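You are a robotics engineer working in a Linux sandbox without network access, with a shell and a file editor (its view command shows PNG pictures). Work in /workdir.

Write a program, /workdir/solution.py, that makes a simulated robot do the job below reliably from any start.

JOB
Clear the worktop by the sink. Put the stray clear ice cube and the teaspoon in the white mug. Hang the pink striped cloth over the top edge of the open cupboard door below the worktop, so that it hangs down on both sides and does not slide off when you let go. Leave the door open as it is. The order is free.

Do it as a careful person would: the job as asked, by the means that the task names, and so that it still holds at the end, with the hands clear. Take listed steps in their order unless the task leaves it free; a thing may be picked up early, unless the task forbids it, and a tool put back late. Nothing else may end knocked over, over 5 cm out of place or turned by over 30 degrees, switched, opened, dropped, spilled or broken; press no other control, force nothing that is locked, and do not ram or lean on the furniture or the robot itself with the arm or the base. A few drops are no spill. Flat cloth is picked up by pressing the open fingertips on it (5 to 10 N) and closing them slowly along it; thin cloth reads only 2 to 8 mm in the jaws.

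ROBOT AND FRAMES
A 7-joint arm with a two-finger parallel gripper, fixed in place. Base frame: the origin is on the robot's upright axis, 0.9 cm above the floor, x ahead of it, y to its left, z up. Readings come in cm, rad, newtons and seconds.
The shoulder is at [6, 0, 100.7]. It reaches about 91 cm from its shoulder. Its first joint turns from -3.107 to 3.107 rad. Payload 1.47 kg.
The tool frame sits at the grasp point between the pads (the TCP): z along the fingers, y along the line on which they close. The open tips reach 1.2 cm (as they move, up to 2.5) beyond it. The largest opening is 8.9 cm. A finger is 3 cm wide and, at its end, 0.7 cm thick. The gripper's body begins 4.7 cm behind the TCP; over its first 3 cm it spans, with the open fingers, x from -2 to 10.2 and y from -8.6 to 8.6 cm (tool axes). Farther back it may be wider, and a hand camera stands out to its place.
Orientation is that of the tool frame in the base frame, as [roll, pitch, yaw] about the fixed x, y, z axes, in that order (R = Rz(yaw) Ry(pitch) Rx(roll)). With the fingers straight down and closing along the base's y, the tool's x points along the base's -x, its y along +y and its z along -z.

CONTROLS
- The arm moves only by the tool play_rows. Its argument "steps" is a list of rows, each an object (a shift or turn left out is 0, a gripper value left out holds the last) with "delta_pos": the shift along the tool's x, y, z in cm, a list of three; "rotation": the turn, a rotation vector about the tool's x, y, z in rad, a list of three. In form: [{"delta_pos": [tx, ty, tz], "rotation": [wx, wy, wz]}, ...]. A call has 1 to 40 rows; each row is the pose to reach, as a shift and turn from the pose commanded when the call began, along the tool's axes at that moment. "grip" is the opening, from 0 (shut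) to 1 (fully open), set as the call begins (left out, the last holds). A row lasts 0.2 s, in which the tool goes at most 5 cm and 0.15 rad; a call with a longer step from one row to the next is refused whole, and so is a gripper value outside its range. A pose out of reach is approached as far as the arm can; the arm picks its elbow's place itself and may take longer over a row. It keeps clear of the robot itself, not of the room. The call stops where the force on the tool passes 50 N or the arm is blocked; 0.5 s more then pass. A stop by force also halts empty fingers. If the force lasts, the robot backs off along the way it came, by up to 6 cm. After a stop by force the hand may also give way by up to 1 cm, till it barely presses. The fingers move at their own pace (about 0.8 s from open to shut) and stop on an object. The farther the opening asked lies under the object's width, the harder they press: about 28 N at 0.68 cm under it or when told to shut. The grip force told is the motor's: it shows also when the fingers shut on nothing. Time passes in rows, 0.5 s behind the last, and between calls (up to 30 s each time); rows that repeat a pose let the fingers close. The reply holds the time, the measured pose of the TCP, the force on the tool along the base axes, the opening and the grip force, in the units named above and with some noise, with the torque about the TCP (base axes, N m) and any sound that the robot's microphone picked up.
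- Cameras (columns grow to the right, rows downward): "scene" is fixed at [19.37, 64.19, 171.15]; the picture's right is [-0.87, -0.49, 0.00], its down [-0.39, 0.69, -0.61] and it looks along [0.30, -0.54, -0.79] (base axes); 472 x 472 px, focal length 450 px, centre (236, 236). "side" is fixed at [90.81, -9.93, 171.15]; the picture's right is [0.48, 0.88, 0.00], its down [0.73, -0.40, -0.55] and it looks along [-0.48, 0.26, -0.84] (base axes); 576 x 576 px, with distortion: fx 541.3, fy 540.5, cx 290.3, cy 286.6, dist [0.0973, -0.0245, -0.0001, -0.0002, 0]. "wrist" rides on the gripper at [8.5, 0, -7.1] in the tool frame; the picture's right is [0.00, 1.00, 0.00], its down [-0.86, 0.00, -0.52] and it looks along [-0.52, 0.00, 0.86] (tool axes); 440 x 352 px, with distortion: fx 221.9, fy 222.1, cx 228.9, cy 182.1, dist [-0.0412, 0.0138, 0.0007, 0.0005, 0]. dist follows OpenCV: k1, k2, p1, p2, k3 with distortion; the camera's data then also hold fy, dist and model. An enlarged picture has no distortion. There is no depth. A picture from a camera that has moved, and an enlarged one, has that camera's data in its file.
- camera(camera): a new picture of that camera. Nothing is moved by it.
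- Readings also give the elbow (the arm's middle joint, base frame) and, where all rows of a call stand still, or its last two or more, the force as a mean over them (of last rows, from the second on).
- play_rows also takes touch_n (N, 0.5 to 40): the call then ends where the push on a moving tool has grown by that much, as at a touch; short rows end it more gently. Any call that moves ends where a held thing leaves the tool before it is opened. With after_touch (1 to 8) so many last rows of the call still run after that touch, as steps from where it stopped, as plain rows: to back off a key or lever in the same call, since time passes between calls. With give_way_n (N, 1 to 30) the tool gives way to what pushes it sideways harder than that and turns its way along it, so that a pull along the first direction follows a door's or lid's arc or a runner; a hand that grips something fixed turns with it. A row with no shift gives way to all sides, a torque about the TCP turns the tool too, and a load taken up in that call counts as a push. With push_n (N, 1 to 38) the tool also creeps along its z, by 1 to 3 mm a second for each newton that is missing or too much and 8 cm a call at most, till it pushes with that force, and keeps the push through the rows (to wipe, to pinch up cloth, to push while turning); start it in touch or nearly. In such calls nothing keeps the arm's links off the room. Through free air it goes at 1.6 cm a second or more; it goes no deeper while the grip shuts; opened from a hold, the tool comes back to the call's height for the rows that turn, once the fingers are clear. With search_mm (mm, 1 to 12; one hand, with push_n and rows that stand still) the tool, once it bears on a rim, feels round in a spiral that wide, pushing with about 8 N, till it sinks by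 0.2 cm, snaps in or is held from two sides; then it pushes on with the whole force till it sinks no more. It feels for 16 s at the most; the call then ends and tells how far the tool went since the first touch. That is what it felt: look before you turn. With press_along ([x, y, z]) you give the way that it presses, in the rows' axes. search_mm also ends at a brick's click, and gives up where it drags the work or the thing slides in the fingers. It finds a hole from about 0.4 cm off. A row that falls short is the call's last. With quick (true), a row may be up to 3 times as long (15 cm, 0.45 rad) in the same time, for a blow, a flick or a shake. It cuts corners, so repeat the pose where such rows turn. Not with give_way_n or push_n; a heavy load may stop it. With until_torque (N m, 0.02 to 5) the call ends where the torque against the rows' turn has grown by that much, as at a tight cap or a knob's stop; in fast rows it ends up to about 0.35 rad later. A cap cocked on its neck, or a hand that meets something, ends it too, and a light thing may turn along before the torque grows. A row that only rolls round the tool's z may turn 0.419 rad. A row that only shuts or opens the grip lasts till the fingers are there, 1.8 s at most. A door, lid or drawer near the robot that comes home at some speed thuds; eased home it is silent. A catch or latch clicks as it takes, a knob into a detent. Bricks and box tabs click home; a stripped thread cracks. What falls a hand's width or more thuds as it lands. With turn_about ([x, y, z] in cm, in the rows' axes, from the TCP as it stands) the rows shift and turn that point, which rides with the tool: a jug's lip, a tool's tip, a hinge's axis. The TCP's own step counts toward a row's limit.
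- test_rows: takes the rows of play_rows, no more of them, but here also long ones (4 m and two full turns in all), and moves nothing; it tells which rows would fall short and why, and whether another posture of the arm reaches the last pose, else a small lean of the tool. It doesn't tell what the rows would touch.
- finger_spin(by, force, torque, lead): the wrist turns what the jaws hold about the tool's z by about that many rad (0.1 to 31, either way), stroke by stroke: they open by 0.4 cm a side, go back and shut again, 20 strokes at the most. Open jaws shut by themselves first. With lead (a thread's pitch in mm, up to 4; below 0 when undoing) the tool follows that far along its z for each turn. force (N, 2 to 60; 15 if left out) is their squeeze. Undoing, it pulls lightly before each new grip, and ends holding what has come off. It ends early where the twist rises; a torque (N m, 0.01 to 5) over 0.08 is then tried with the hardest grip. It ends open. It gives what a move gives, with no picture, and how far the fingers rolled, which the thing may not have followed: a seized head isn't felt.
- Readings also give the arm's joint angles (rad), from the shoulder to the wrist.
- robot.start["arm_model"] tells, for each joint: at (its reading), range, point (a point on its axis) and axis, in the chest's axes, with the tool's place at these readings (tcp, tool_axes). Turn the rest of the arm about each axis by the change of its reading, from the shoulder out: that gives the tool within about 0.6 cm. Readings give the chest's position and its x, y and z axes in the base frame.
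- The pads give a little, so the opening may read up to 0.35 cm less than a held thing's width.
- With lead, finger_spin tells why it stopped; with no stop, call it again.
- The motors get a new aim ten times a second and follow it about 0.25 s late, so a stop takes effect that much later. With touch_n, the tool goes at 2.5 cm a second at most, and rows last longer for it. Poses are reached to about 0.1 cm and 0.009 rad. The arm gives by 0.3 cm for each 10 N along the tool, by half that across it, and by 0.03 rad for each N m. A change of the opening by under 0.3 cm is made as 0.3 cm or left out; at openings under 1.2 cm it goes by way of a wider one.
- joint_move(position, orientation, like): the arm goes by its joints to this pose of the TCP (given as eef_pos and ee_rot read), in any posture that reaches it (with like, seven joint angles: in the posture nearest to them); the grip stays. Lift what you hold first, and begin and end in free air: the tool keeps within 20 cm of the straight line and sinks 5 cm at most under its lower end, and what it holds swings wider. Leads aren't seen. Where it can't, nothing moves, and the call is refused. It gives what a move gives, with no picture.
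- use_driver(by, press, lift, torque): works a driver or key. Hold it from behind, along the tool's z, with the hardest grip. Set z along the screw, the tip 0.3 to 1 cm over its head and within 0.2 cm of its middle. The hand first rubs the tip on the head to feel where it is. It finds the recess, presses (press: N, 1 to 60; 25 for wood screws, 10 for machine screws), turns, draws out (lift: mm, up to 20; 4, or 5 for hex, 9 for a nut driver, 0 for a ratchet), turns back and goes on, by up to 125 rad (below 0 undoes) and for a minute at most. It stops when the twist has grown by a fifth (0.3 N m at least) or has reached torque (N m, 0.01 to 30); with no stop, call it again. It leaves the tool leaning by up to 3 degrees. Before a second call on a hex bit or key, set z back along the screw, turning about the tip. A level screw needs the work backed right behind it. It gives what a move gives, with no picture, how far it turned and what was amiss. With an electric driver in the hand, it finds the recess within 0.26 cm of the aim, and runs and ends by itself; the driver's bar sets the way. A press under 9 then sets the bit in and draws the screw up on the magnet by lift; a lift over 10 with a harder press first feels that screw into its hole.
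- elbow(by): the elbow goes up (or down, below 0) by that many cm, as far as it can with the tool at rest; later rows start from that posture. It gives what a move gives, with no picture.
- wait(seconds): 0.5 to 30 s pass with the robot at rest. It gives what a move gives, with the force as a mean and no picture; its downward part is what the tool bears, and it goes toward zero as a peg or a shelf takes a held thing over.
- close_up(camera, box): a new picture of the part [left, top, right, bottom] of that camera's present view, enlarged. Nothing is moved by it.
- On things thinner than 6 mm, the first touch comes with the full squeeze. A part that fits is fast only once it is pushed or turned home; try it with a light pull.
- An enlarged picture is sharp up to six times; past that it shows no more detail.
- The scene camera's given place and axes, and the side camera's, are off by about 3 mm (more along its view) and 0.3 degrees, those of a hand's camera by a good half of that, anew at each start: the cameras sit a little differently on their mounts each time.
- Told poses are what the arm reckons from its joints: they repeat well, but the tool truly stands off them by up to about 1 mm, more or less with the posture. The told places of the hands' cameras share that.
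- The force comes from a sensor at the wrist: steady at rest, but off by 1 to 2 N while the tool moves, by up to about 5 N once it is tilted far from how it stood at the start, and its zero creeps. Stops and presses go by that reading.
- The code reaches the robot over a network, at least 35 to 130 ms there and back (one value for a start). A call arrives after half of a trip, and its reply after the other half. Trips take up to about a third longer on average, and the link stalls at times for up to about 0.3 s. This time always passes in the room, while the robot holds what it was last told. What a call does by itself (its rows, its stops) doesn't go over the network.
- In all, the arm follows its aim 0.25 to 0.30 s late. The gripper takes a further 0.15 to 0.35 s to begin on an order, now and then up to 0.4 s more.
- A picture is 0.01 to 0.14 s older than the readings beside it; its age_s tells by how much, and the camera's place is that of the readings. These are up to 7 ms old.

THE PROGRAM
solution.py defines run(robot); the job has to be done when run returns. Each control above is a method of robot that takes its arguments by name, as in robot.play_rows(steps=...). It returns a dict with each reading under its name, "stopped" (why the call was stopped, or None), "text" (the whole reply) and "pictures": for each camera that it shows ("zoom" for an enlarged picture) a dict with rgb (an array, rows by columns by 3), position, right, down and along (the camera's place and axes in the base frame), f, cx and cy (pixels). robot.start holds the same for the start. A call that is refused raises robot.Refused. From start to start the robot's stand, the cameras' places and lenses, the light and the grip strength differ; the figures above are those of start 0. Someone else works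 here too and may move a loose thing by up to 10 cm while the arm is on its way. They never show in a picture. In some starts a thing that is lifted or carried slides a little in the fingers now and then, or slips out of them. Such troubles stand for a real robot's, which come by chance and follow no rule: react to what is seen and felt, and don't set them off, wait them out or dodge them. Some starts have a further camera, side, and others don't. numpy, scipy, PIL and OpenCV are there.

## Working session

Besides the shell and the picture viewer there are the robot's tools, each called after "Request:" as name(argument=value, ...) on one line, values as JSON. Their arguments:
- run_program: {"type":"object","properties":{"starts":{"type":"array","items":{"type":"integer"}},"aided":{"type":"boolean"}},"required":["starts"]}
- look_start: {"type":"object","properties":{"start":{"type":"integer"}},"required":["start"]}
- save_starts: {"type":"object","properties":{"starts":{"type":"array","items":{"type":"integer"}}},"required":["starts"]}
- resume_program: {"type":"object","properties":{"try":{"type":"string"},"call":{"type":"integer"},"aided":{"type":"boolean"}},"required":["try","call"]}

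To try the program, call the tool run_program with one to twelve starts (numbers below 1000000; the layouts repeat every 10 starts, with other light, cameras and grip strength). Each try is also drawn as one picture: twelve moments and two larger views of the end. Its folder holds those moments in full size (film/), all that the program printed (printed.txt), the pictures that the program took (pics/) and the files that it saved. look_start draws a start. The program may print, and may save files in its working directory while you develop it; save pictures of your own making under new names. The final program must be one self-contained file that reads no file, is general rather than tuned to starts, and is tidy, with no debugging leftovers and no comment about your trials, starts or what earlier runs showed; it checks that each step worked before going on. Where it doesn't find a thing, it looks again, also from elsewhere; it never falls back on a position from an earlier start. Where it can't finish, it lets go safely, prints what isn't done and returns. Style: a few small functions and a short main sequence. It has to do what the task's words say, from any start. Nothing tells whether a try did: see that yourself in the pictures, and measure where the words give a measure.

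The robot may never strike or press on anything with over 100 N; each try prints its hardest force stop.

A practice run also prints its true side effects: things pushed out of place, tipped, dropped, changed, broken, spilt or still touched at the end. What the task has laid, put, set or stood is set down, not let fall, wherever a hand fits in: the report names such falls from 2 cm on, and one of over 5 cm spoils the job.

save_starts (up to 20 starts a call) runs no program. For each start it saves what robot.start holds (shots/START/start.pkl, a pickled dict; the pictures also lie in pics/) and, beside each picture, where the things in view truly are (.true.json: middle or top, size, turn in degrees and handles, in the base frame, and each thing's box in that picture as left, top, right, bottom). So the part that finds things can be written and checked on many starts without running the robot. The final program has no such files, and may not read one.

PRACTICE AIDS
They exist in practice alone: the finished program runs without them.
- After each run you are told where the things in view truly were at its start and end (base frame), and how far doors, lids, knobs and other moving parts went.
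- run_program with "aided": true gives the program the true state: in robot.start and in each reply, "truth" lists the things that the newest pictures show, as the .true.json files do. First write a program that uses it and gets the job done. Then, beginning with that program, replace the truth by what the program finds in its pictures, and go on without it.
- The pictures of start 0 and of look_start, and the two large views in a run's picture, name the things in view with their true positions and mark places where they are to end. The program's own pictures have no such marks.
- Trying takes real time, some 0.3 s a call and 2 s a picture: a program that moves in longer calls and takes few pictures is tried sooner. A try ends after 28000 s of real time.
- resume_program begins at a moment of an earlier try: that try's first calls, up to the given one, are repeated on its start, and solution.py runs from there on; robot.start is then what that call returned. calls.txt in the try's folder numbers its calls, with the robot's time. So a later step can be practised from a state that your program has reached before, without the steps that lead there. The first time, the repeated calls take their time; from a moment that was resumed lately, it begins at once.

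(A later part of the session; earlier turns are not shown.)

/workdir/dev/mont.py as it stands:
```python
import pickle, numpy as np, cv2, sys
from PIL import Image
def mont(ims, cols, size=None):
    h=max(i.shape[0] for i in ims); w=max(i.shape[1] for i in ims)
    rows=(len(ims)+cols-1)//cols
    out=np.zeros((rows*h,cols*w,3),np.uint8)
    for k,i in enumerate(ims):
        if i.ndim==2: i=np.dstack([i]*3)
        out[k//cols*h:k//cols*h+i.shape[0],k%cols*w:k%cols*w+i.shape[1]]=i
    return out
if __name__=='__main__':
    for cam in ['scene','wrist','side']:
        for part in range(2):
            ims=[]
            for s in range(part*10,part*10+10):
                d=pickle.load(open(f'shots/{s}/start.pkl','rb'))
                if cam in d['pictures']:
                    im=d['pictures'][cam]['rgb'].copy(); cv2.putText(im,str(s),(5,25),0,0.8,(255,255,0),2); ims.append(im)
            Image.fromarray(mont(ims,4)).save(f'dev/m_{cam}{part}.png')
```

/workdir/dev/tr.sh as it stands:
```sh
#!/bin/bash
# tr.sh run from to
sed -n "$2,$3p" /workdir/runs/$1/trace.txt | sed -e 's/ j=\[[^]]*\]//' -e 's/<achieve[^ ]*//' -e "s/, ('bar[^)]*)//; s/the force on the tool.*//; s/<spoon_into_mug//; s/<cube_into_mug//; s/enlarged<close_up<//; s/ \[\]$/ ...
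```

```bash
cd /workdir; ls dev runs; wc -l dev/p*.py; cat dev/p1_head.py dev/p2_vision.py
```

```text
dev:
a.png
a0.png
a10.png
a4.png
aided.py
base.py
cv.py
geo.py
inhand.py
logs.py
m_scene0.png
m_scene1.png
m_side0.png
m_side1.png
m_wrist0.png
m_wrist1.png
mk.sh
mkx.sh
mont.py
p1_head.py
p2_vision.py
p3_hand.py
p4_steps.py
rec.py
show.py
t.py
tr.sh
x_cloth.py

runs:
002_start0
003_start0
004_start0
004_start10
004_start4
005_start1
005_start2
005_start3
005_start5
005_start6
005_start7
005_start8
005_start9
006_start7
007_start20
007_start21
007_start27
008_start0
008_start1
008_start4
008_start7
009_start0
009_start1
009_start10
009_start11
009_start2
009_start3
009_start4
009_start5
009_start6
009_start7
009_start8
009_start9
010_start30
010_start31
010_start32
010_start33
010_start34
010_start35
010_start36
010_start37
010_start38
010_start39
011_start40
011_start41
011_start42
011_start43
011_start45
011_start47
   71 dev/p1_head.py
  231 dev/p2_vision.py
  224 dev/p3_hand.py
  298 dev/p4_steps.py
  824 total
"""Clear the worktop: ice cube and teaspoon into the mug, cloth over the open cupboard door.

Lengths are in cm, in the robot's base frame. A place on a level plane is a complex number
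x + iy, and a direction on it is a complex number of size one.
"""
from collections import namedtuple
from contextlib import suppress
from itertools import product

import cv2
import numpy as np
from scipy import ndimage
from scipy.spatial.transform import Rotation

# The robot.
SHOULDER = np.array([6.0, 0.0, 100.7])
REACH = 63.0                    # shoulder to wrist, short of the fully stretched arm
OPEN = 8.9                      # largest opening of the jaws
HALF_PAD = 1.5                  # half the width of a finger
UP = np.array([0.0, 0.0, 1.0])
LOOK_DOWN = np.radians(31.1)    # tilt of the tool at which its camera looks straight down

# The things.
CUBE_SIZE = 2.6
MUG_RADIUS, MUG_BORE, MUG_HEIGHT, MUG_FLOOR = 3.92, 3.52, 9.4, 0.7
SPOON_TIP, BOWL_HEIGHT = 6.85, 1.05     # tip from the spoon's middle; bowl's rim over the top
DOOR_THICKNESS = 1.9

# How the job is done.
LOOKOUTS = (52 + 12j, 58 - 2j, 56 + 26j)    # where the camera goes to look down on the worktop
LOOKOUT_HEIGHT = 142.0
CLEAR_HEIGHT = 19.0             # of the TCP over the worktop, to pass over mug and spoon
CUBE_GAP, SPOON_GAP, CLOTH_GAP = 5.3, 2.6, 5.3      # openings before each grip
SPOON_GRIP = -2.2               # from the spoon's middle to where its handle stands clear
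PINCH_MARGIN = 4.5              # from the cloth's hem to the pinch
CROSSING = 14.5                 # height of the pinch at which the near corners clear the door
OVERHANG = 8.5                  # from the pinch to the door's top edge, for equal halves
TRIES = 4

Pose = namedtuple("Pose", "position axes")
Contents = namedtuple("Contents", "mug cube spoon")
Found = namedtuple("Found", "place heading score")
Door = namedtuple("Door", "middle inward height length")


class Setback(Exception):
    """A step did not work out; it may be begun again."""


def point(place, z):
    """The 3-D points of places at a height."""
    return np.stack(np.broadcast_arrays(np.real(place), np.imag(place), z), -1).astype(float)


def flat(vector):
    return complex(vector[0], vector[1])


def turn(degrees):
    return np.exp(1j * np.radians(degrees))


def unit(direction):
    return direction / (np.abs(direction) + 1e-9)


def outward(place):
    """The direction from the shoulder to a place."""
    return unit(place - flat(SHOULDER))


# ---------------------------------------------------------------- pictures

def project(camera, points):
    """The pixels (u, v) of points in a picture; points behind the camera land outside it."""
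    axes = np.array([camera["right"], camera["down"], camera["along"]])
    local = (points - camera["position"]) @ axes.T
    depth = np.maximum(local[..., 2], 1e-3)
    x, y = np.clip(local[..., 0] / depth, -2, 2), np.clip(local[..., 1] / depth, -2, 2)
    k1, k2, p1, p2, k3 = camera.get("dist", np.zeros(5))
    r2 = x * x + y * y
    gain = 1 + r2 * (k1 + r2 * (k2 + r2 * k3))
    x, y = (x * gain + 2 * p1 * x * y + p2 * (r2 + 2 * x * x),
            y * gain + 2 * p2 * x * y + p1 * (r2 + 2 * y * y))
    return camera["f"] * x + camera["cx"], camera.get("fy", camera["f"]) * y + camera["cy"]


def sample(picture, points):
    """The log colours at a grid of points, and by how many pixels each is inside the picture."""
    u, v = project(picture, points)
    rows, columns = picture["rgb"].shape[:2]
    colours = cv2.remap(np.log(picture["rgb"].astype(np.float32) + 20), np.float32(u - 0.5),
                        np.float32(v - 0.5), cv2.INTER_LINEAR, borderMode=cv2.BORDER_REPLICATE)
    return colours, np.minimum(np.minimum(u, columns - u), np.minimum(v, rows - v))


def grid(centre, half_x, half_y, step):
    x, y = np.arange(-half_x, half_x, step), np.arange(-half_y, half_y, step)
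    return centre + x[:, None] + 1j * y


def edge_map(pictures, points, contrast=2.5):
    """The edges over a grid of points: size 0 to 1 for their clarity, angle twice their normal's.

    Doubling the angle makes dark-to-light and light-to-dark edges alike, as they have to be
    for glass-clear and mirroring things. An edge `contrast` times the grain has size one half.
    """
    edges, best = np.zeros(points.shape[:2], np.complex64), np.full(points.shape[:2], 2.0)
    for picture in pictures:
        colours, inside = sample(picture, points)
        if not (inside > best).any():
            continue
        along_x, along_y = np.gradient(cv2.GaussianBlur(colours.mean(2), (0, 0), 0.9))
        slope = along_x + 1j * along_y
        grain = contrast * np.median(np.abs(slope[inside > 2])) + 1e-6
        edges = np.where(inside > best, slope ** 2 / (np.abs(slope) ** 2 + grain ** 2), edges)
        best = np.maximum(best, inside)
    return edges


def along_strokes(field, step, strokes, directed=True):
    """The mean of a field along strokes, for every shift of them.

    With `directed`, edges that run with a stroke count for it and those across it against it.
    """
    places = np.concatenate(strokes) / step
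    tangents = np.concatenate([unit(np.gradient(stroke)) for stroke in strokes])
    half = int(np.abs(places).max()) + 2
    kernel = np.zeros((2 * half + 1, 2 * half + 1), np.complex64)
    cells = np.rint(places.real).astype(int) + half, np.rint(places.imag).astype(int) + half
    np.add.at(kernel, cells, (-tangents ** 2 if directed else 1) / len(places))
    return sum(cv2.filter2D(np.float32(part(field)), -1, np.float32(part(kernel)),
                            borderType=cv2.BORDER_CONSTANT)
               for part in ((np.real, np.imag) if directed else (np.real,)))


def arc(radius, start=0, end=360):
    return radius * turn(np.linspace(start, end, 120))


def line(start, end):
    return np.linspace(start, end, 60)


def bowl_outline():
    """The rim of the spoon's bowl, from the spoon's middle, with the bowl towards +x."""
    ring = arc(1.0, -160, 160)
    return SPOON_TIP - 2.22 + 2.22 * ring.real + 1.38j * ring.imag * (1 - 0.12 * ring.real)


# A shape's outline lies at `height` and looks the same after `period` degrees. All its `parts`
# have to show, and the strokes `around` it should be free of edges. From the score `enough` on
# it counts as seen.
Shape = namedtuple("Shape", "name parts around height period radius contrast enough")
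CUBE = Shape("ice cube",
             parts=[[side * line(1.25 - 1j, 1.25 + 1j) for side in (way, -way)] for way in (1, 1j)],
             around=[arc(2.4), arc(2.8)],
             height=2.3, period=90, radius=2.8, contrast=2.5, enough=0.2)
SPOON = Shape("teaspoon",
              parts=[[bowl_outline()],
                     [line(-6.3 + 0.47j, 1.5 + 0.22j), line(-6.3 - 0.47j, 1.5 - 0.22j)]],
              around=[line(-7 + 1.4j, 1 + 1.2j), line(-7 - 1.4j, 1 - 1.2j),
                      SPOON_TIP - 2.2 + arc(3.0, -130, 130)],
              height=0.8, period=360, radius=7.7, contrast=8.0, enough=0.3)
BOWL = SPOON._replace(parts=SPOON.parts[:1], around=[], height=BOWL_HEIGHT)
MUG = Shape("mug", parts=[[arc(MUG_RADIUS), arc(MUG_RADIUS), arc(MUG_BORE)]], around=[],
            height=MUG_HEIGHT, period=1, radius=4.0, contrast=2.5, enough=0.25)


def match(shape, pictures, places, level, angles):
    """The shape's best score at each place of a grid, and the heading that gives it."""
    step = abs(places[1, 0] - places[0, 0])
    edges = edge_map(pictures, point(places, level + shape.height), shape.contrast)
    clutter, edges = np.abs(edges) ** 2, ndimage.gaussian_filter(edges, 0.7)
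    scores, headings = np.zeros(places.shape), np.ones(places.shape, complex)
    for heading in turn(angles):
        parts = [along_strokes(edges, step, [heading * stroke for stroke in part])
                 for part in shape.parts]
        score = np.prod(np.maximum(parts, 0), 0) ** (1 / len(parts))
        if shape.around:
            around = along_strokes(clutter, step, [heading * s for s in shape.around], False)
            score = score / (1 + (around / 0.2) ** 2)
        headings[score > scores] = heading
        scores = np.maximum(scores, score)
    return scores, headings


def best_matches(scores, headings, places, count=1, apart=3.0):
    found = []
    for _ in range(count):
        cell = np.unravel_index(scores.argmax(), scores.shape)
        found.append(Found(places[cell], headings[cell], scores[cell]))
        scores = np.where(np.abs(places - places[cell]) < apart, 0, scores)
    return found


def fit(shape, picture, near, within, level, heading=None):
    """The best match of a shape, standing at `level`, within a distance of a place."""
    angles = np.arange(0, shape.period, 4) if heading is None else [np.angle(heading, deg=True)]
    for step in (0.1, 0.05):
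        half = within + shape.radius + 1
        places = grid(near, half, half, step)
        scores, headings = match(shape, [picture], places, level, angles)
        found, = best_matches(scores * (np.abs(places - near) <= within), headings, places)
        near, within = found.place, 0.5
        angles = np.angle(found.heading, deg=True) + np.arange(-4, 5)
    return found


def crossing_rim(picture, mug, level):
    """The contrast of the clearest stripe that runs from inside the mug out over its rim."""
    rings = mug.place + np.arange(2.8, 4.8, 0.1)[:, None] * turn(np.arange(360))
    shade = cv2.GaussianBlur(sample(picture, point(rings, level + MUG_HEIGHT))[0].mean(2), (0, 0), 0.8)
    steps = ndimage.maximum_filter1d(np.abs(shade - np.roll(shade, 4, 1)), 21, mode="wrap")
    return np.percentile(steps, 25, axis=0).max()


def worktop_height(pictures, centre):
    """The height at which two pictures from different places agree best."""
    places, heights, agreement = grid(centre, 20, 35, 0.25), np.arange(75, 105, 0.2), []
    for z in heights:
        first, second = (edge_map([picture], point(places, z)) for picture in pictures)
        agreement.append(np.vdot(first, second).real)
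    return heights[np.argmax(ndimage.gaussian_filter1d(agreement, 1))]


def front_edge(picture, centre, level):
    """A place on the worktop's front edge, and the direction from there into the worktop."""
    best = -np.inf, None, None
    strip = grid(0, 20, 25, 0.25)
    for inward in turn(np.arange(-25, 25.1, 0.5)):
        colours, inside = sample(picture, point(centre + inward * strip, level))
        rise = np.clip(colours[3:].mean(2) - colours[:-3].mean(2), -0.3, 0.3) * (inside[:-3] > 2)
        rise = rise.mean(1)
        if rise.max() > best[0]:
            best = rise.max(), centre + inward * (strip[rise.argmax(), 0].real + 0.375), inward
    return best[1:]


def pink(picture, points, white):
    """Where a grid of points shows the cloth's pink; `white` is the worktop's log colour."""
    colours, inside = sample(picture, points)
    red, green, blue = np.moveaxis(cv2.blur(colours, (3, 3)) - white, 2, 0)
    return (red - green > 0.25) & (blue - green > -0.15) & (inside > 0)


def largest_patch(mask):
    labels, count = ndimage.label(mask)
    return labels == 1 + np.bincount(labels.ravel())[1:].argmax() if count else mask


def cloth_mask(picture, places, top):
    """Where the cloth lies on the worktop, its white stripes included."""
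    size = int(3 / abs(places[1, 0] - places[0, 0]))
    mask = pink(picture, point(places, top.level), top.white) & (top.depth(places) > -1)
    return largest_patch(cv2.morphologyEx(np.uint8(mask), cv2.MORPH_CLOSE, np.ones((size, size))) > 0)


def bare_worktop(picture, places, top):
    """Where small things can lie: on or beside the worktop's plain surface, off the cloth."""
    step = abs(places[1, 0] - places[0, 0])
    points = point(places, top.level)
    plain = (np.abs(edge_map([picture], points, 5)) < 0.5) & (sample(picture, points)[1] > 2)
    plain = largest_patch(ndimage.binary_erosion(plain & (top.depth(places) > 0), iterations=2))
    return ((ndimage.distance_transform_edt(~plain) * step < 2.5) & (top.depth(places) > 0)
            & ~pink(picture, points, top.white))


def door_in(pictures, top):
    """The top edge of the open door: a level band that all pictures place alike."""
    offsets, drops = np.arange(-10, 70, 0.2), np.arange(8, 32, 0.25)
    best = 0, None
    for inward in top.inward * turn(np.arange(-40, 40.1, 1)):
        # Across the door a change of height only scales each picture about its camera's foot.
        strip = top.edge + inward * (np.arange(-28, -3, 0.4)[:, None] + 1j * offsets)
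        scores = 0
        for picture in pictures:
            level = top.level - drops.mean()
            colours, inside = sample(picture, point(strip, level))
            slope = np.clip(np.gradient(colours.mean(2), axis=1), -0.05, 0.05) * (inside > 2)
            profile = np.tanh(np.abs(slope.mean(0)) / 0.02)
            foot, height = ((flat(picture["position"]) - top.edge) / inward).imag, picture["position"][2]
            scale = ((height - level) / (height - top.level + drops))[:, None]
            for side in (-0.5, 0.5):
                scores += np.interp(foot + (offsets + side * DOOR_THICKNESS - foot) * scale,
                                    offsets, profile) / (2 * len(pictures))
        if scores.max() > best[0]:
            drop, offset = np.unravel_index(scores.argmax(), scores.shape)
            best = scores.max(), (top.edge + 1j * inward * offsets[offset], inward, top.level - drops[drop])
    score, (root, inward, height) = best
    root -= inward * top.depth(root) / (inward / top.inward).real
    lengths = np.arange(0, 55, 0.25)
    band = point(root - inward * (lengths[:, None] + 1j * np.arange(-1.4, 1.41, 0.2)), height)
    shown = 0
    for picture in pictures:
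        slope = np.gradient(cv2.blur(sample(picture, band)[0].mean(2), (1, 9)), axis=1)
        sides = [np.abs(half).max(1) for half in (slope[:, :5], slope[:, -5:])]
        shown = shown + np.mean(np.tanh(np.array(sides) / 0.04), 0) / len(pictures)
    length = lengths[np.argmax(np.cumsum(shown - 0.6))]
    return Door(root - inward * length / 2, inward, height, length), score
```

```bash
cd /workdir; cat dev/p3_hand.py dev/mk.sh
```

```text
# ---------------------------------------------------------------- the arm

def aim(heading, tilt=0.0):
    """Tool axes: fingers down, the camera towards `heading`, the tips swung that way by `tilt`."""
    swing = Rotation.from_euler("ZY", [np.angle(heading), -tilt], degrees=False)
    return swing.as_matrix() @ np.diag([1.0, -1.0, -1.0])


def fingertip(width):
    """How far the tips reach beyond the TCP; they swing on links as the opening changes."""
    return np.sqrt(5.5 ** 2 - (width / 2 - 0.9) ** 2) - 3.0


def in_reach(pose):
    """Whether the arm gets to a pose; its wrist sits 24.7 behind the TCP and 7.6 beside it."""
    wrist = pose.position - 24.7 * pose.axes[:, 2] - SHOULDER
    along = wrist @ pose.axes[:, 2]
    return np.hypot(along, np.sqrt(wrist @ wrist - along ** 2) - 7.6) < REACH


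def clears_mug(pose, width, mug, level):
    """Whether the fingers and the gripper's body keep off the mug on their way down to a pose."""
    fingers = [(x, y * (width / 2 + 0.7 + back / 2), fingertip(width) - back)
               for x in (-HALF_PAD, HALF_PAD) for y in (-1, 1) for back in range(7)]
    body = [(x, y * (width / 2 + 4.2), z) for x in np.linspace(-2, 10.2, 5)
            for y in np.linspace(-1, 1, 5) for z in (-4.7, -8, -12)]
    x, y, z = (pose.position + np.array(fingers + body) @ pose.axes.T).T
    return np.all((np.abs(x + 1j * y - mug.place) > MUG_RADIUS + 0.5) | (z > level + MUG_HEIGHT + 0.5))


class Hand:
    """The gripper with its camera. It knows its pose and where it took what it holds."""

    def __init__(self, robot):
        self.robot, self.taken_at = robot, None
        self.note(robot.start)
        self.lens = robot.start["pictures"]["wrist"]
        self.mount = {key: self.axes.T @ self.lens[key] for key in ("right", "down", "along")}
        self.eye = self.axes.T @ (self.lens["position"] - self.position)

    def note(self, reply):
        self.position, self.width = np.array(reply["eef_pos"], float), reply["width"]
        self.axes = Rotation.from_euler("xyz", reply["ee_rot"]).as_matrix()
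        if self.taken_at and self.width < 0.08:
            self.taken_at = None
            raise Setback("the jaws are empty")
        return reply

    def move(self, position, axes=None, step=3.0, **options):
        """Go straight to a pose, `step` cm a row. Tells whether a touch (touch_n) ended the move."""
        axes, rows_left = self.axes if axes is None else axes, np.inf
        while rows_left > 40:
            shift = self.axes.T @ (position - self.position)
            spin = Rotation.from_matrix(self.axes.T @ axes).as_rotvec()
            count = 1 + int(max(np.linalg.norm(shift) / step, np.linalg.norm(spin) / 0.12))
            if count >= rows_left:
                break
            rows = [{"delta_pos": list(shift * share), "rotation": list(spin * share)}
                    for share in np.arange(1, min(count, 40) + 1) / count]
            stopped = self.note(self.robot.play_rows(steps=rows, **options))["stopped"]
            if stopped and "touch_n" in options:
                return True
            if stopped:
                raise Setback(stopped)
            rows_left = count
        if np.linalg.norm(position - self.position) > 1:
            raise Setback("the arm falls short of its aim")
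        return False

    def rise(self, z, **options):
        if self.position[2] < z - 0.5:
            self.move(point(flat(self.position), z), **options)

    def grip(self, width):
        self.note(self.robot.play_rows(steps=[{}], grip=min(width / OPEN, 1.0)))

    def hold(self):
        """Shut the jaws on a thing; from here on, empty jaws are a setback."""
        self.taken_at = Pose(self.position, self.axes)
        self.grip(0)

    def let_go(self, width):
        self.taken_at = None
        self.grip(width)

    def unwind(self, pose):
        """Go to a pose high in free air by the joints, elbow up and the wrist untwisted."""
        self.note(self.robot.joint_move(
            position=list(pose.position), like=[0.2, -0.2, 0.0, 1.4, 0.0, 1.3, 0.2],
            orientation=list(Rotation.from_matrix(pose.axes).as_euler("xyz"))))

    def viewpoint(self, place, z, heading=1, tilt=LOOK_DOWN):
        """The pose that has the camera over a place, by default looking straight down."""
        axes = aim(heading, tilt)
        return Pose(point(place, z) - axes @ self.eye, axes)

    def picture(self):
        return self.robot.camera(camera="wrist")["pictures"]["wrist"]

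    def enlarged(self, left, top, height):
        box = [int(edge) for edge in (left, top, left + 1.25 * height, top + height)]
        return self.robot.close_up(camera="wrist", box=box)["pictures"]["zoom"]

    def camera_at(self, position, axes):
        """The camera's place and axes for a pose of the tool."""
        return {"position": position + axes @ self.eye,
                **{key: axes @ axis for key, axis in self.mount.items()}}

    def close_up(self, target, height):
        """An enlarged picture of the part, `height` pixels high, that lies around a point."""
        u, v = project({**self.lens, **self.camera_at(self.position, self.axes)}, target)
        rows, columns = self.lens["rgb"].shape[:2]
        return self.enlarged(np.clip(u - 0.625 * height, 0, columns - 1.25 * height),
                             np.clip(v - 0.5 * height, 0, rows - height), height)


# ---------------------------------------------------------------- finding things

class Worktop:
    """The worktop's height, front edge and colour, and where things were last seen on it."""

    def __init__(self, hand):
        pictures = []
        for place in (LOOKOUTS[0] - 10j, LOOKOUTS[0] + 10j):
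            hand.unwind(hand.viewpoint(place, LOOKOUT_HEIGHT))
            pictures.append(hand.picture())
        self.level = worktop_height(pictures, LOOKOUTS[0] + 14)
        self.edge, self.inward = front_edge(pictures[0], LOOKOUTS[0] - 2, self.level)
        strip = point(self.edge + self.inward * grid(5, 3, 12, 0.5), self.level)
        self.white = np.median(sample(pictures[0], strip)[0], (0, 1))
        self.leads, self.bare_places = {}, None

    def depth(self, places):
        """How far behind the front edge places lie."""
        return ((places - self.edge) / self.inward).real


def look_out(hand, top, lookout):
    hand.rise(top.level + CLEAR_HEIGHT)
    hand.move(*hand.viewpoint(lookout, LOOKOUT_HEIGHT), grip=1)
    return hand.picture()


def survey(hand, top, lookout):
    """Note the likeliest places of cube, spoon and mug, as they show from one lookout."""
    places = grid(lookout + 14, 29, 45, 0.125)
    bare = bare_worktop(look_out(hand, top, lookout), places, top)
    tiles = [hand.enlarged(left, upper, 126) for upper in (0, 110) for left in (0, 141, 282)]
    top.bare_places = places[::8, ::8][bare[::8, ::8]]
    for shape in (CUBE, SPOON, MUG):
        scores, headings = match(shape, tiles, places, top.level, np.arange(0, shape.period, 6))
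        leads = best_matches(scores * (bare | (shape is MUG)), headings, places, count=2)
        top.leads[shape.name] = [lead.place for lead in leads if lead.score > 0.7 * shape.enough]


def look_closely(hand, top, shape, place):
    """A thing as it shows from straight above a place, and that picture."""
    hand.rise(top.level + CLEAR_HEIGHT)
    hand.move(*hand.viewpoint(place, top.level + 30, outward(place)), grip=1)
    picture = hand.close_up(point(place, top.level), 180 if shape is SPOON else 130)
    return fit(shape, picture, place, 2.0, top.level), picture


def find(hand, top, shape):
    """Look where a thing was last seen; failing that, survey from one lookout after another."""
    for lookout in (None, *LOOKOUTS):
        if lookout is not None:
            survey(hand, top, lookout)
        for place in top.leads.pop(shape.name, []):
            found, picture = look_closely(hand, top, shape, place)
            if found.score > shape.enough and abs(found.place - place) > 1.5:
                found, picture = look_closely(hand, top, shape, found.place)
            if found.score > shape.enough:
                top.leads[shape.name] = [found.place]
                return found, picture
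    raise Setback(f"the {shape.name} is not to be seen")


def look_into_mug(hand, top):
    """The mug, the place of the cube in it (or None), and whether the spoon leans in it."""
    mug, picture = find(hand, top, MUG)
    cube = fit(CUBE._replace(around=[]), picture, mug.place, 2.3, top.level + MUG_FLOOR)
    handle = crossing_rim(picture, mug, top.level)
    print(f"  in mug: mug {mug.score:.2f} cube {cube.score:.2f} handle {handle:.2f}")  # DEV
    return Contents(mug, cube.place if cube.score > 0.42 else None, handle > 0.14)


def find_cloth(hand, top):
    """A grid of places on the worktop, and which of them the cloth covers."""
    for lookout in LOOKOUTS:
        places = grid(lookout + 14, 35, 45, 0.25)
        covered = cloth_mask(look_out(hand, top, lookout), places, top)
        if covered.sum() * 0.25 ** 2 > 50:
            return places, covered
    raise Setback("the cloth is not to be seen")


def cloth_has_moved(hand, top, places, covered):
    """Whether the cloth around the fingers lies otherwise than it did."""
    picture = hand.picture()
    colours, inside = sample(picture, point(places, top.level))
    lit = colours.mean(2) > np.percentile(colours.mean(2)[inside > 0], 90) - 1.1
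    shown = ndimage.binary_erosion(lit & (inside > 0), iterations=3) & (np.abs(places - flat(hand.position)) < 18)
    differs = ndimage.binary_erosion((cloth_mask(picture, places, top) != covered) & shown, iterations=3)
    print(f"  cloth area {covered.sum() / 16:.0f} shown {shown.sum() / 16:.0f} differs {differs.sum() / 16:.1f}")  # DEV
    return differs.sum() > 0.04 * shown.sum()


def find_door(hand, top):
    """Look down along the front of the cupboards for the open door's top edge."""
    for depth, z in ((-11, 28), (-17, 32)):
        pictures = []
        for aside, tilt in ((4, LOOK_DOWN), (22, 0.3), (42, 0.0)):
            place = top.edge + top.inward * (depth + 1j * aside)
            hand.rise(top.level + CLEAR_HEIGHT)
            hand.move(*hand.viewpoint(place, top.level + z, 1j * top.inward, tilt), grip=1)
            pictures.append(hand.picture())
        door, score = door_in(pictures, top)
        print(f"  door {score:.2f} drop {top.level - door.height:.1f} length {door.length}")  # DEV
        if score > 0.65 and door.length > 25:
            return door
    raise Setback("the open door is not to be seen")


#!/bin/bash
cd /workdir/dev
if [ "$1" = final ]; then cat p1_head.py p2_vision.py p3_hand.py p4_steps.py | grep -v '# DEV$' > ../solution.py
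else cat p1_head.py p2_vision.py p3_hand.py p4_steps.py rec.py > ../solution.py; fi
python3 -m pyflakes ../solution.py 2>/dev/null; python3 -m py_compile ../solution.py
```

```bash
cd /workdir; cat dev/p4_steps.py
```

```text
# ---------------------------------------------------------------- cube and spoon

def touch_down(hand, top, pose, width):
    """Lower the open fingers to a pose in which they just touch the worktop; note its height."""
    hand.move(pose.position + (CLEAR_HEIGHT - 3) * UP, pose.axes, grip=width / OPEN)
    if (hand.move(pose.position + 1.5 * UP, pose.axes, step=0.5, touch_n=4)
            or not hand.move(pose.position - 1.5 * UP, pose.axes, step=0.15, touch_n=3)):
        raise Setback("the fingers do not meet the worktop where it should be")
    top.level += hand.position[2] - pose.position[2]


def on_worktop(place, level, heading, tilt, width):
    """The pose that has the lowest corners of the open fingers on either side of a place."""
    axes = aim(heading, tilt)
    return Pose(point(place, level) - axes @ [-HALF_PAD * np.sign(tilt), 0, fingertip(width)], axes)


def usable(pose, width, mug, top):
    above = Pose(pose.position + (CLEAR_HEIGHT - 3) * UP, pose.axes)
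    return in_reach(pose) and in_reach(above) and clears_mug(pose, width, mug, top.level)


def hover_over_mug(hand, top, mug, pose_at):
    """Carry a thing to the pose that `pose_at` gives for the mug's place; follow a moved mug."""
    place = mug.place
    for _ in range(3):
        hand.move(*pose_at(place), step=1.5)
        seen = fit(MUG, hand.close_up(point(place, top.level + MUG_HEIGHT), 180), place, 2.0, top.level)
        print(f"  hover {seen.score:.2f} {abs(seen.place - place):.2f}")  # DEV
        if seen.score < MUG.enough:
            seen = fit(MUG, hand.picture(), place, 12.0, top.level)
        if seen.score < MUG.enough:
            break
        if abs(seen.place - place) < 1.0:
            top.leads[MUG.name] = [place]
            return place
        place = seen.place
    raise Setback("the mug does not show under the hand")


def lower_into_mug(hand, top, place, free, limit):
    """Go down to a touch, which has to come between two positions, and with the mug in place."""
    above = hand.position
    touched = not hand.move(free, step=0.5, touch_n=3) and hand.move(limit, step=0.15, touch_n=2)
    seen = fit(MUG, hand.picture(), place, 2.0, top.level)
    print(f"  inside {touched} {np.linalg.norm(hand.position - free):.1f} score {seen.score:.2f} off {abs(seen.place - place):.1f}")  # DEV
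    if not touched or seen.score < MUG.enough:
        hand.move(above, step=1.5)
        raise Setback("the mug is not met where it should be")


def take_cube(hand, top, mug):
    cube, _ = find(hand, top, CUBE)
    headings = sorted(cube.heading * turn(90 * np.arange(4)), key=lambda way: -(way / outward(cube.place)).real)
    for heading, tilt in product(headings[:3], np.radians([12, 20, 30, 0, -12, -24])):
        corner = cube.place + heading * (1.3 * np.tan(tilt) - HALF_PAD * np.sign(tilt) / np.cos(tilt))
        pose = on_worktop(corner, top.level, heading, tilt, CUBE_GAP)
        if usable(pose, CUBE_GAP, mug, top):
            break
    else:
        raise Setback("the hand has no room at the ice cube")
    touch_down(hand, top, pose, CUBE_GAP)
    middle = point(cube.place, top.level + CUBE_SIZE / 2)
    hand.move(middle - pose.axes @ [0, 0, fingertip(CUBE_SIZE) - 0.2], pose.axes, step=0.5)
    hand.hold()
    if abs(hand.width - CUBE_SIZE) > 0.4:
        raise Setback("the ice cube sits askew in the jaws")
    hand.move(hand.position + (MUG_HEIGHT + 3) * UP, step=1.5)


def cube_over(place, top, height=4.2):
    """The pose that has the fingertips on the mug's axis, `height` over its rim."""
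    for tilt in np.radians([12, 18, 24, 30]):
        axes = aim(outward(place), tilt)
        pose = Pose(point(place, top.level + MUG_HEIGHT) - axes @ [0, 0, fingertip(CUBE_SIZE) + height], axes)
        if in_reach(pose):
            break
    return pose


def cube_into_mug(hand, top):
    """Lower the cube into the mug until the fingers meet its rim, and let go there."""
    mug, _ = find(hand, top, MUG)
    take_cube(hand, top, mug)
    place = hover_over_mug(hand, top, mug, lambda place: cube_over(place, top))
    above = cube_over(place, top)
    forward = above.axes[:, 2]
    lower_into_mug(hand, top, place, above.position + 7.2 * forward, above.position + 10.2 * forward)
    hand.move(hand.position - 0.4 * forward)
    hand.let_go(hand.width + 0.6)
    hand.move(*above)


def spoon_grasp(spoon, top, heading, tilt):
    return on_worktop(spoon.place + SPOON_GRIP * spoon.heading, top.level, heading, tilt, SPOON_GAP)


def slanted_grasp(spoon, mug, top):
    """A grasp from behind the handle, from which the spoon can be turned bowl down, or None."""
    poses = (spoon_grasp(spoon, top, spoon.heading, tilt) for tilt in np.radians([48, 42]))
    return next((pose for pose in poses if usable(pose, SPOON_GAP, mug, top)
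                 and (spoon.heading / outward(spoon.place)).real > 0.2), None)


def relay_spoon(hand, top, spoon, mug):
    """Lay the spoon on a free spot, with its bowl turned further away from the robot."""
    swing = turn(np.clip(np.angle(top.inward / spoon.heading, deg=True), -80, 80))
    spots = top.bare_places[(np.abs(top.depth(top.bare_places) - 14) < 3)
                            & (np.abs(top.bare_places - mug.place) > 15)]
    spots = [spot for spot in spots[np.argsort(np.abs(spots - spoon.place))] if all(
        np.abs(top.bare_places - spot - end * swing * spoon.heading).min() < 1 for end in (-7, 7))]
    for spot, tilt, way in product(spots, np.radians([0, 15, 30, 45]), (1, -1)):
        laid = Found(spot, swing * spoon.heading, 0)
        poses = [spoon_grasp(lying, top, way * lying.heading, tilt) for lying in (spoon, laid)]
        if (all(usable(pose, SPOON_GAP, mug, top) for pose in poses)
                and all((way * lying.heading / outward(lying.place)).real > -0.7 for lying in (spoon, laid))):
            break
    else:
        raise Setback("the hand has no room at the teaspoon")
    touch_down(hand, top, poses[0], SPOON_GAP)
    hand.hold()
    hand.taken_at = spoon_grasp(laid, top, way * laid.heading, tilt)
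    put_back(hand, top)
    top.leads[SPOON.name] = [spot]


def take_spoon(hand, top, mug):
    """Pick the spoon up, after laying it better if need be; gives it as it lay."""
    for _ in range(3):
        spoon, _ = find(hand, top, SPOON)
        pose = slanted_grasp(spoon, mug, top)
        if pose:
            touch_down(hand, top, pose, SPOON_GAP)
            hand.hold()
            hand.move(hand.position + (MUG_HEIGHT + 3) * UP, step=1.5)
            return spoon
        relay_spoon(hand, top, spoon, mug)
    raise Setback("the teaspoon lies badly")


def in_tool_axes(hand, top, spoon, along):
    """A point of the held spoon, so far from its middle towards its tip."""
    position, axes = hand.taken_at
    return axes.T @ (point(spoon.place + along * spoon.heading, top.level + BOWL_HEIGHT) - position)


def check_spoon_held(hand, top, spoon):
    """The camera rides with the spoon, so the bowl has to show just as it did at the grip."""
    picture = hand.close_up(hand.position + hand.axes @ in_tool_axes(hand, top, spoon, 4.6), 130)
    seen = fit(BOWL, {**picture, **hand.camera_at(*hand.taken_at)}, spoon.place, 4.0, top.level, spoon.heading)
    print(f"  bowl {seen.score:.2f} {(seen.place - spoon.place) / spoon.heading:.1f}")  # DEV
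    if seen.score < BOWL.enough or abs(seen.place - spoon.place) > 1.6:
        raise Setback("the teaspoon does not sit in the jaws as it should")


def spoon_over(place, top, tip, tilt, side):
    """The pose that has the spoon's tip just over the mug, bowl down, the wrist towards the robot."""
    for swing in (145, 160, 172):
        axes = aim(outward(place) * turn(side * swing), tilt)
        pose = Pose(point(place, top.level + MUG_HEIGHT + 2.5) - axes @ tip, axes)
        if in_reach(pose):
            break
    return pose


def spoon_into_mug(hand, top):
    """Stand the spoon in the mug, beside the cube, and let it lean on the rim."""
    mug, cube, _ = look_into_mug(hand, top)
    spoon = take_spoon(hand, top, mug)
    tip, tilt = in_tool_axes(hand, top, spoon, SPOON_TIP), np.arccos(-hand.axes[2, 2]) - np.radians(72)
    side = 1 if (spoon.heading / outward(mug.place)).imag > 0 else -1
    hand.move(*spoon_over(spoon.place + 3 * spoon.heading, top, tip, tilt, side), step=1.5)
    check_spoon_held(hand, top, spoon)
    place = hover_over_mug(hand, top, mug, lambda place: spoon_over(place, top, tip, tilt, side))
    offsets = 2.3 * unit(flat(hand.axes[:, 0])) * turn(np.array([0, -25, 25]))
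    offset = offsets[0] if cube is None else offsets[np.argmax(np.abs(mug.place + offsets - cube))]
    floor = point(place + offset, top.level + MUG_FLOOR) - hand.axes @ tip
    lower_into_mug(hand, top, place, floor + 4.5 * UP, floor - 2.5 * UP)
    hand.let_go(1.7)
    hand.move(hand.position - 4 * hand.axes[:, 2], step=1.5)


# ---------------------------------------------------------------- the cloth

def pinch_spot(cloth, top):
    """The place just inside the middle of the cloth's near hem, and the direction into the cloth."""
    slant = cv2.minAreaRect(np.column_stack([cloth.real, cloth.imag]).astype(np.float32))[2]
    into = max(turn(slant + 90 * np.arange(4)), key=lambda way: (way / top.inward).real)
    local = (cloth - cloth.mean()) / into
    hem = local.real[np.argsort(np.abs(local.imag))[:len(local) // 8]].min()
    return cloth.mean() + into * (hem + PINCH_MARGIN), into


def take_cloth(hand, top):
    """Press the open fingertips on the cloth and gather a fold between them."""
    places, covered = find_cloth(hand, top)
    place, into = pinch_spot(places[covered], top)
    pose = on_worktop(place, top.level, 1j * into, 0.0, CLOTH_GAP)
    hand.move(pose.position + 12 * UP, pose.axes, grip=CLOTH_GAP / OPEN)
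    hand.move(pose.position + 3 * UP, pose.axes, step=0.5, touch_n=4)
    if cloth_has_moved(hand, top, places, covered):
        raise Setback("the cloth has been moved")
    if not hand.move(pose.position - 1.5 * UP, pose.axes, step=0.15, touch_n=4):
        raise Setback("the fingers do not meet the cloth")
    for width in np.linspace(CLOTH_GAP, 0, 5):
        hand.note(hand.robot.play_rows(steps=[{}] * 4, grip=width / OPEN, push_n=7))
    hand.taken_at = pose
    hand.move(hand.position + 5 * UP, step=1)
    hand.move(point(place - 4 * into, top.level + 22), step=2)


def beside_door(door, across, up):
    """The TCP's place that has the shut fingertips so far across the door and over its top edge."""
    return point(door.middle + 1j * door.inward * across, door.height + up + fingertip(0))


def hanging_lengths(hand, top, door):
    """How far the cloth hangs down each face of the door."""
    lengths, drops = [], np.arange(1, 25, 0.25)
    for side in (1, -1):
        hand.move(beside_door(door, 14 * side, 20), aim(door.inward), grip=0)
        face = door.middle + door.inward * (np.arange(-20, 20, 0.25) + 1.5j * side)
        shown = pink(hand.picture(), point(face, door.height - drops[:, None]), top.white)
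        lengths.append(0.25 * np.sum(shown.sum(1) * 0.25 > 2))
    print("  hanging", *lengths)  # DEV
    return lengths


def cloth_over_door(hand, top):
    """Draw the cloth half way over the door's top edge, lower its end beyond it and let go."""
    top.door = door = find_door(hand, top)
    take_cloth(hand, top)
    axes, place = aim(door.inward), flat(hand.position)
    hand.move(point(place - top.inward * (top.depth(place) + 10), top.level + 22), axes, step=2)
    for across, up in ((-12, 22), (-9, CROSSING), (4, CROSSING)):
        hand.move(beside_door(door, across, up), axes, step=2)
    for angle in np.radians([30, 60, 90, 120]):
        hand.move(beside_door(door, OVERHANG * np.sin(angle), OVERHANG * np.cos(angle)), axes, step=1.5)
    hand.let_go(3.6)
    hand.move(hand.position + 22 * UP, step=2)


# ---------------------------------------------------------------- the job

def put_back(hand, top):
    """Set what the hand holds down where it was taken, feeling for the worktop, and let go."""
    position, axes = hand.taken_at
    hand.rise(position[2] + MUG_HEIGHT + 3, step=1.5)
    hand.move(point(flat(position), hand.position[2]), axes, step=1.5)
    hand.move(position + 1.5 * UP, axes, step=0.5, touch_n=4) or hand.move(position, axes, step=0.15, touch_n=2)
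    hand.let_go(hand.width + 2)


def withdraw(hand, top):
    """Leave the hand empty and high over the worktop."""
    for action in (lambda: hand.taken_at and put_back(hand, top),
                   lambda: hand.rise(top.level + CLEAR_HEIGHT),
                   lambda: hand.unwind(hand.viewpoint(LOOKOUTS[0], LOOKOUT_HEIGHT))):
        with suppress(Setback, hand.robot.Refused):
            action()


def achieve(hand, top, step, worked):
    """Do a step until the pictures show that it worked; tells whether it did."""
    for _ in range(TRIES):
        for action in (step, worked):
            try:
                if action(hand, top):
                    return True
            except (Setback, hand.robot.Refused) as reason:
                print(f"Setback: {reason}")
            withdraw(hand, top)
    return False


def cube_is_in(hand, top):
    return look_into_mug(hand, top).cube is not None


def spoon_is_in(hand, top):
    return look_into_mug(hand, top).spoon


def cloth_hangs(hand, top):
    return top.door is not None and min(hanging_lengths(hand, top, top.door)) > 5


def run(robot):
    hand = Hand(robot)
    top = Worktop(hand)
    top.door = None
    undone = [what for what, step, worked in (
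        ("the ice cube is not in the mug", cube_into_mug, cube_is_in),
        ("the teaspoon is not in the mug", spoon_into_mug, spoon_is_in),
        ("the cloth does not hang over the door", cloth_over_door, cloth_hangs),
    ) if not achieve(hand, top, step, worked)]
    withdraw(hand, top)
    print("Not done: " + "; ".join(undone) if undone else "All three steps are done.")
```

```bash
cd /workdir; cat dev/rec.py dev/logs.py; cat runs/011_start41/printed.txt; dev/tr.sh 011_start41 37 60
```

```text
# ---- dev recorder ----
import pickle as _pk, sys as _sys, io as _io
class _Rec:
    def __init__(s,r): s._r=r; s.start=r.start; s.Refused=r.Refused; s.log=[]; s.truth={t['name']:t for t in r.start.get('truth',[])}; s.f=open('trace.txt','w'); s.label=None
    def __getattr__(s,n):
        def call(**kw):
            r=getattr(s._r,n)(**kw)
            who='<'.join(f.f_code.co_name for f in _frames())
            now={t['name']:t for t in r.get('truth',[])}; s.truth.update(now)
            if r.get('pictures'):
                s.log.append(dict(who=s.label or who,pic=list(r['pictures'].values())[0],truth=dict(s.truth),now=list(now),p=getattr(s,'_p',None),rot=getattr(s,'_rot',None),width=getattr(s,'_w',None)))
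                s.f.write(f"pic {len(s.log)-1} {s.label or who} "+str([(k[:3],t['centre'],t.get('yaw'),t.get('tilt')) for k,t in now.items() if 'sink' not in k])+"\n")
            elif 'eef_pos' in r:
                s._p,s._rot,s._w=r['eef_pos'],r['ee_rot'],r['width']
                s.f.write(f"{r['clock']} {who} { {k:v for k,v in kw.items() if k not in ('steps','position','orientation','like')} } p={r['eef_pos']} r={r['ee_rot']} w={r['width']} F={r['wrist_force']} j={r['joint angles']} {(r['stopped'] or '')[:110]} {[ (k,v) for k,v in r.items() if 'sound' in k or 'hear' in k]}\n")
            s.f.flush()
            return r
        return call
def _frames():
    f=_sys._getframe(2); out=[]
    while f and f.f_code.co_name not in('run','<module>') and len(out)<5: out.append(f); f=f.f_back
    return out
_run=run
def run(robot):
    rec=_Rec(robot)
    try: _run(rec)
    finally: _pk.dump(rec.log,open('log.pkl','wb'))
import pickle,sys,glob; sys.path.insert(0,'/workdir/dev')
from mont import *
def logs(pat):
    for d in sorted(glob.glob('/workdir/runs/'+pat+'*')):
        try: yield d.split('/')[-1], pickle.load(open(d+'/log.pkl','rb'))
        except FileNotFoundError: pass
def tag(im,t,size=None):
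    im=np.ascontiguousarray(im).copy()
    if size: f=size/im.shape[1]; im=cv2.resize(im,None,fx=f,fy=f,interpolation=cv2.INTER_AREA)
    cv2.putText(im,t,(3,14),0,0.45,(255,255,0),1); return im
def save(ims,cols,n='a'): Image.fromarray(mont(ims,cols)).save(f'/workdir/dev/{n}.png')
  hover 0.36 0.07
  inside True 1.5 score 0.27 off 0.2
  in mug: mug 0.68 cube 0.70 handle 0.05
  in mug: mug 0.69 cube 0.71 handle 0.05
Setback: the jaws are empty
  in mug: mug 0.70 cube 0.72 handle 0.05
  in mug: mug 0.70 cube 0.72 handle 0.05
  bowl 0.53 -0.0-0.2j
  hover 0.37 0.21
  inside True 4.5 score 0.39 off 0.7
  in mug: mug 0.66 cube 0.62 handle 0.87
  door 0.84 drop 17.8 length 38.5
  cloth area 849 shown 549 differs 0.0
  hanging 24.0 24.0
All three steps are done.
60.3 move<look_closely<find<take_spoon {'grip': 1} p=[52.15, 16.22, 111.16] r=[-3.141, -0.546, 0.335] w=8.84 F=[-0.3, 0.1, -0.3] 
pic 15 look_closely<find<take_spoon [('ice', [58.1, 33.6, 93.5], 34.0, 0), ('mug', [57.5, 35.1, 96.3], 91.0, 0), ('tea', [55.4, 17.4, 92.3], -1.0, 0)]
64.5 move<touch_down<take_spoon {'grip': 0.29} p=[52.45, 17.32, 110.38] r=[3.14, -0.836, 0.002] w=2.56 F=[-0.5, 0.4, 0.0] 
71.0 move<touch_down<take_spoon {'touch_n': 4} p=[52.52, 17.31, 95.78] r=[3.14, -0.836, 0.0] w=2.56 F=[-0.5, 0.7, 0.0] 
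74.2 move<touch_down<take_spoon {'touch_n': 3} p=[52.51, 17.25, 94.37] r=[-3.137, -0.841, -0.003] w=2.6 F=[-0.9, 0.3, 0.7] stopped in row 13: 
75.3 grip<hold<take_spoon {'grip': 0.0} p=[52.5, 17.25, 94.37] r=[-3.137, -0.841, -0.003] w=0.76 F=[-0.6, 0.5, -0.2] 
77.1 move<take_spoon {} p=[52.51, 17.29, 103.16] r=[-3.137, -0.841, -0.003] w=0.0 F=[-0.7, 0.3, -0.2] stopped in row 7: the held thing left the tool; the commanded pose is now the measured one
78.3 move<rise<<lambda><withdraw {} p=[52.46, 17.31, 110.64] r=[-3.137, -0.841, -0.003] w=0.0 F=[-0.5, 0.3, -0.2] 
80.2 unwind<<lambda><withdraw {} p=[48.45, 11.98, 131.64] r=[-3.138, -0.541, -0.002] w=0.0 F=[-0.8, 0.4, 0.1] 
82.8 move<look_closely<find<look_into_mug<spoon_is_in {'grip': 1} p=[54.38, 31.18, 111.12] r=[3.136, -0.544, 0.574] w=8.88 F=[-0.5, 0.2, 0.1] 
pic 16 look_closely<find<look_into_mug [('ice', [58.1, 33.6, 93.5], 34.0, 0), ('mug', [57.5, 35.1, 96.3], 91.0, 0), ('tea', [53.0, 17.2, 92.3], -1.0, 18)]
84.7 unwind<<lambda><withdraw {} p=[48.41, 11.93, 131.65] r=[3.14, -0.544, 0.0] w=8.88 F=[-0.6, 0.1, -0.1] 
87.3 move<look_closely<find<look_into_mug {'grip': 1} p=[54.42, 31.35, 111.17] r=[3.138, -0.539, 0.574] w=8.88 F=[-0.3, 0.2, 0.1] 
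pic 17 look_closely<find<look_into_mug [('ice', [58.1, 33.6, 93.5], 34.0, 0), ('mug', [57.5, 35.1, 96.3], 91.0, 0), ('tea', [53.0, 17.2, 92.3], -1.0, 18)]
89.3 move<look_closely<find<take_spoon {'grip': 1} p=[52.19, 16.06, 111.05] r=[-3.134, -0.55, 0.33] w=8.88 F=[-0.2, -0.2, -0.5] 
pic 18 look_closely<find<take_spoon [('ice', [58.1, 33.6, 93.5], 34.0, 0), ('mug', [57.5, 35.1, 96.3], 91.0, 0), ('tea', [53.0, 17.2, 92.3], -1.0, 18)]
91.6 move<look_closely<find<take_spoon {'grip': 1} p=[49.84, 15.88, 111.16] r=[-3.14, -0.536, 0.345] w=8.88 F=[0.0, 0.3, -0.4] 
pic 19 look_closely<find<take_spoon [('ice', [58.1, 33.6, 93.5], 34.0, 0), ('mug', [57.5, 35.1, 96.3], 91.0, 0), ('tea', [53.0, 17.2, 92.3], -1.0, 18)]
94.6 move<touch_down<take_spoon {'grip': 0.29} p=[50.14, 17.3, 110.35] r=[3.14, -0.843, -0.028] w=2.6 F=[-0.5, 0.4, 0.1] 
101.0 move<touch_down<take_spoon {'touch_n': 4} p=[50.03, 17.27, 95.92] r=[-3.138, -0.839, -0.037] w=2.6 F=[-0.6, 0.4, -0.1] 
104.2 move<touch_down<take_spoon {'touch_n': 3} p=[50.08, 17.29, 94.4] r=[3.136, -0.832, -0.03] w=2.6 F=[-0.8, 0.1, 0.7] stopped in row 13: 
105.6 grip<hold<take_spoon {'grip': 0.0} p=[50.07, 17.28, 94.4] r=[3.136, -0.832, -0.03] w=0.71 F=[-0.5, 0.3, 0.0] 
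108.0 move<take_spoon {} p=[50.0, 17.25, 106.82] r=[3.138, -0.833, -0.031] w=0.71 F=[-0.6, 0.4, -0.3] 
112.6 move {} p=[57.05, 18.17, 113.53] r=[3.14, 0.424, -2.206] w=0.71 F=[-0.2, -0.1, -0.4] 
```

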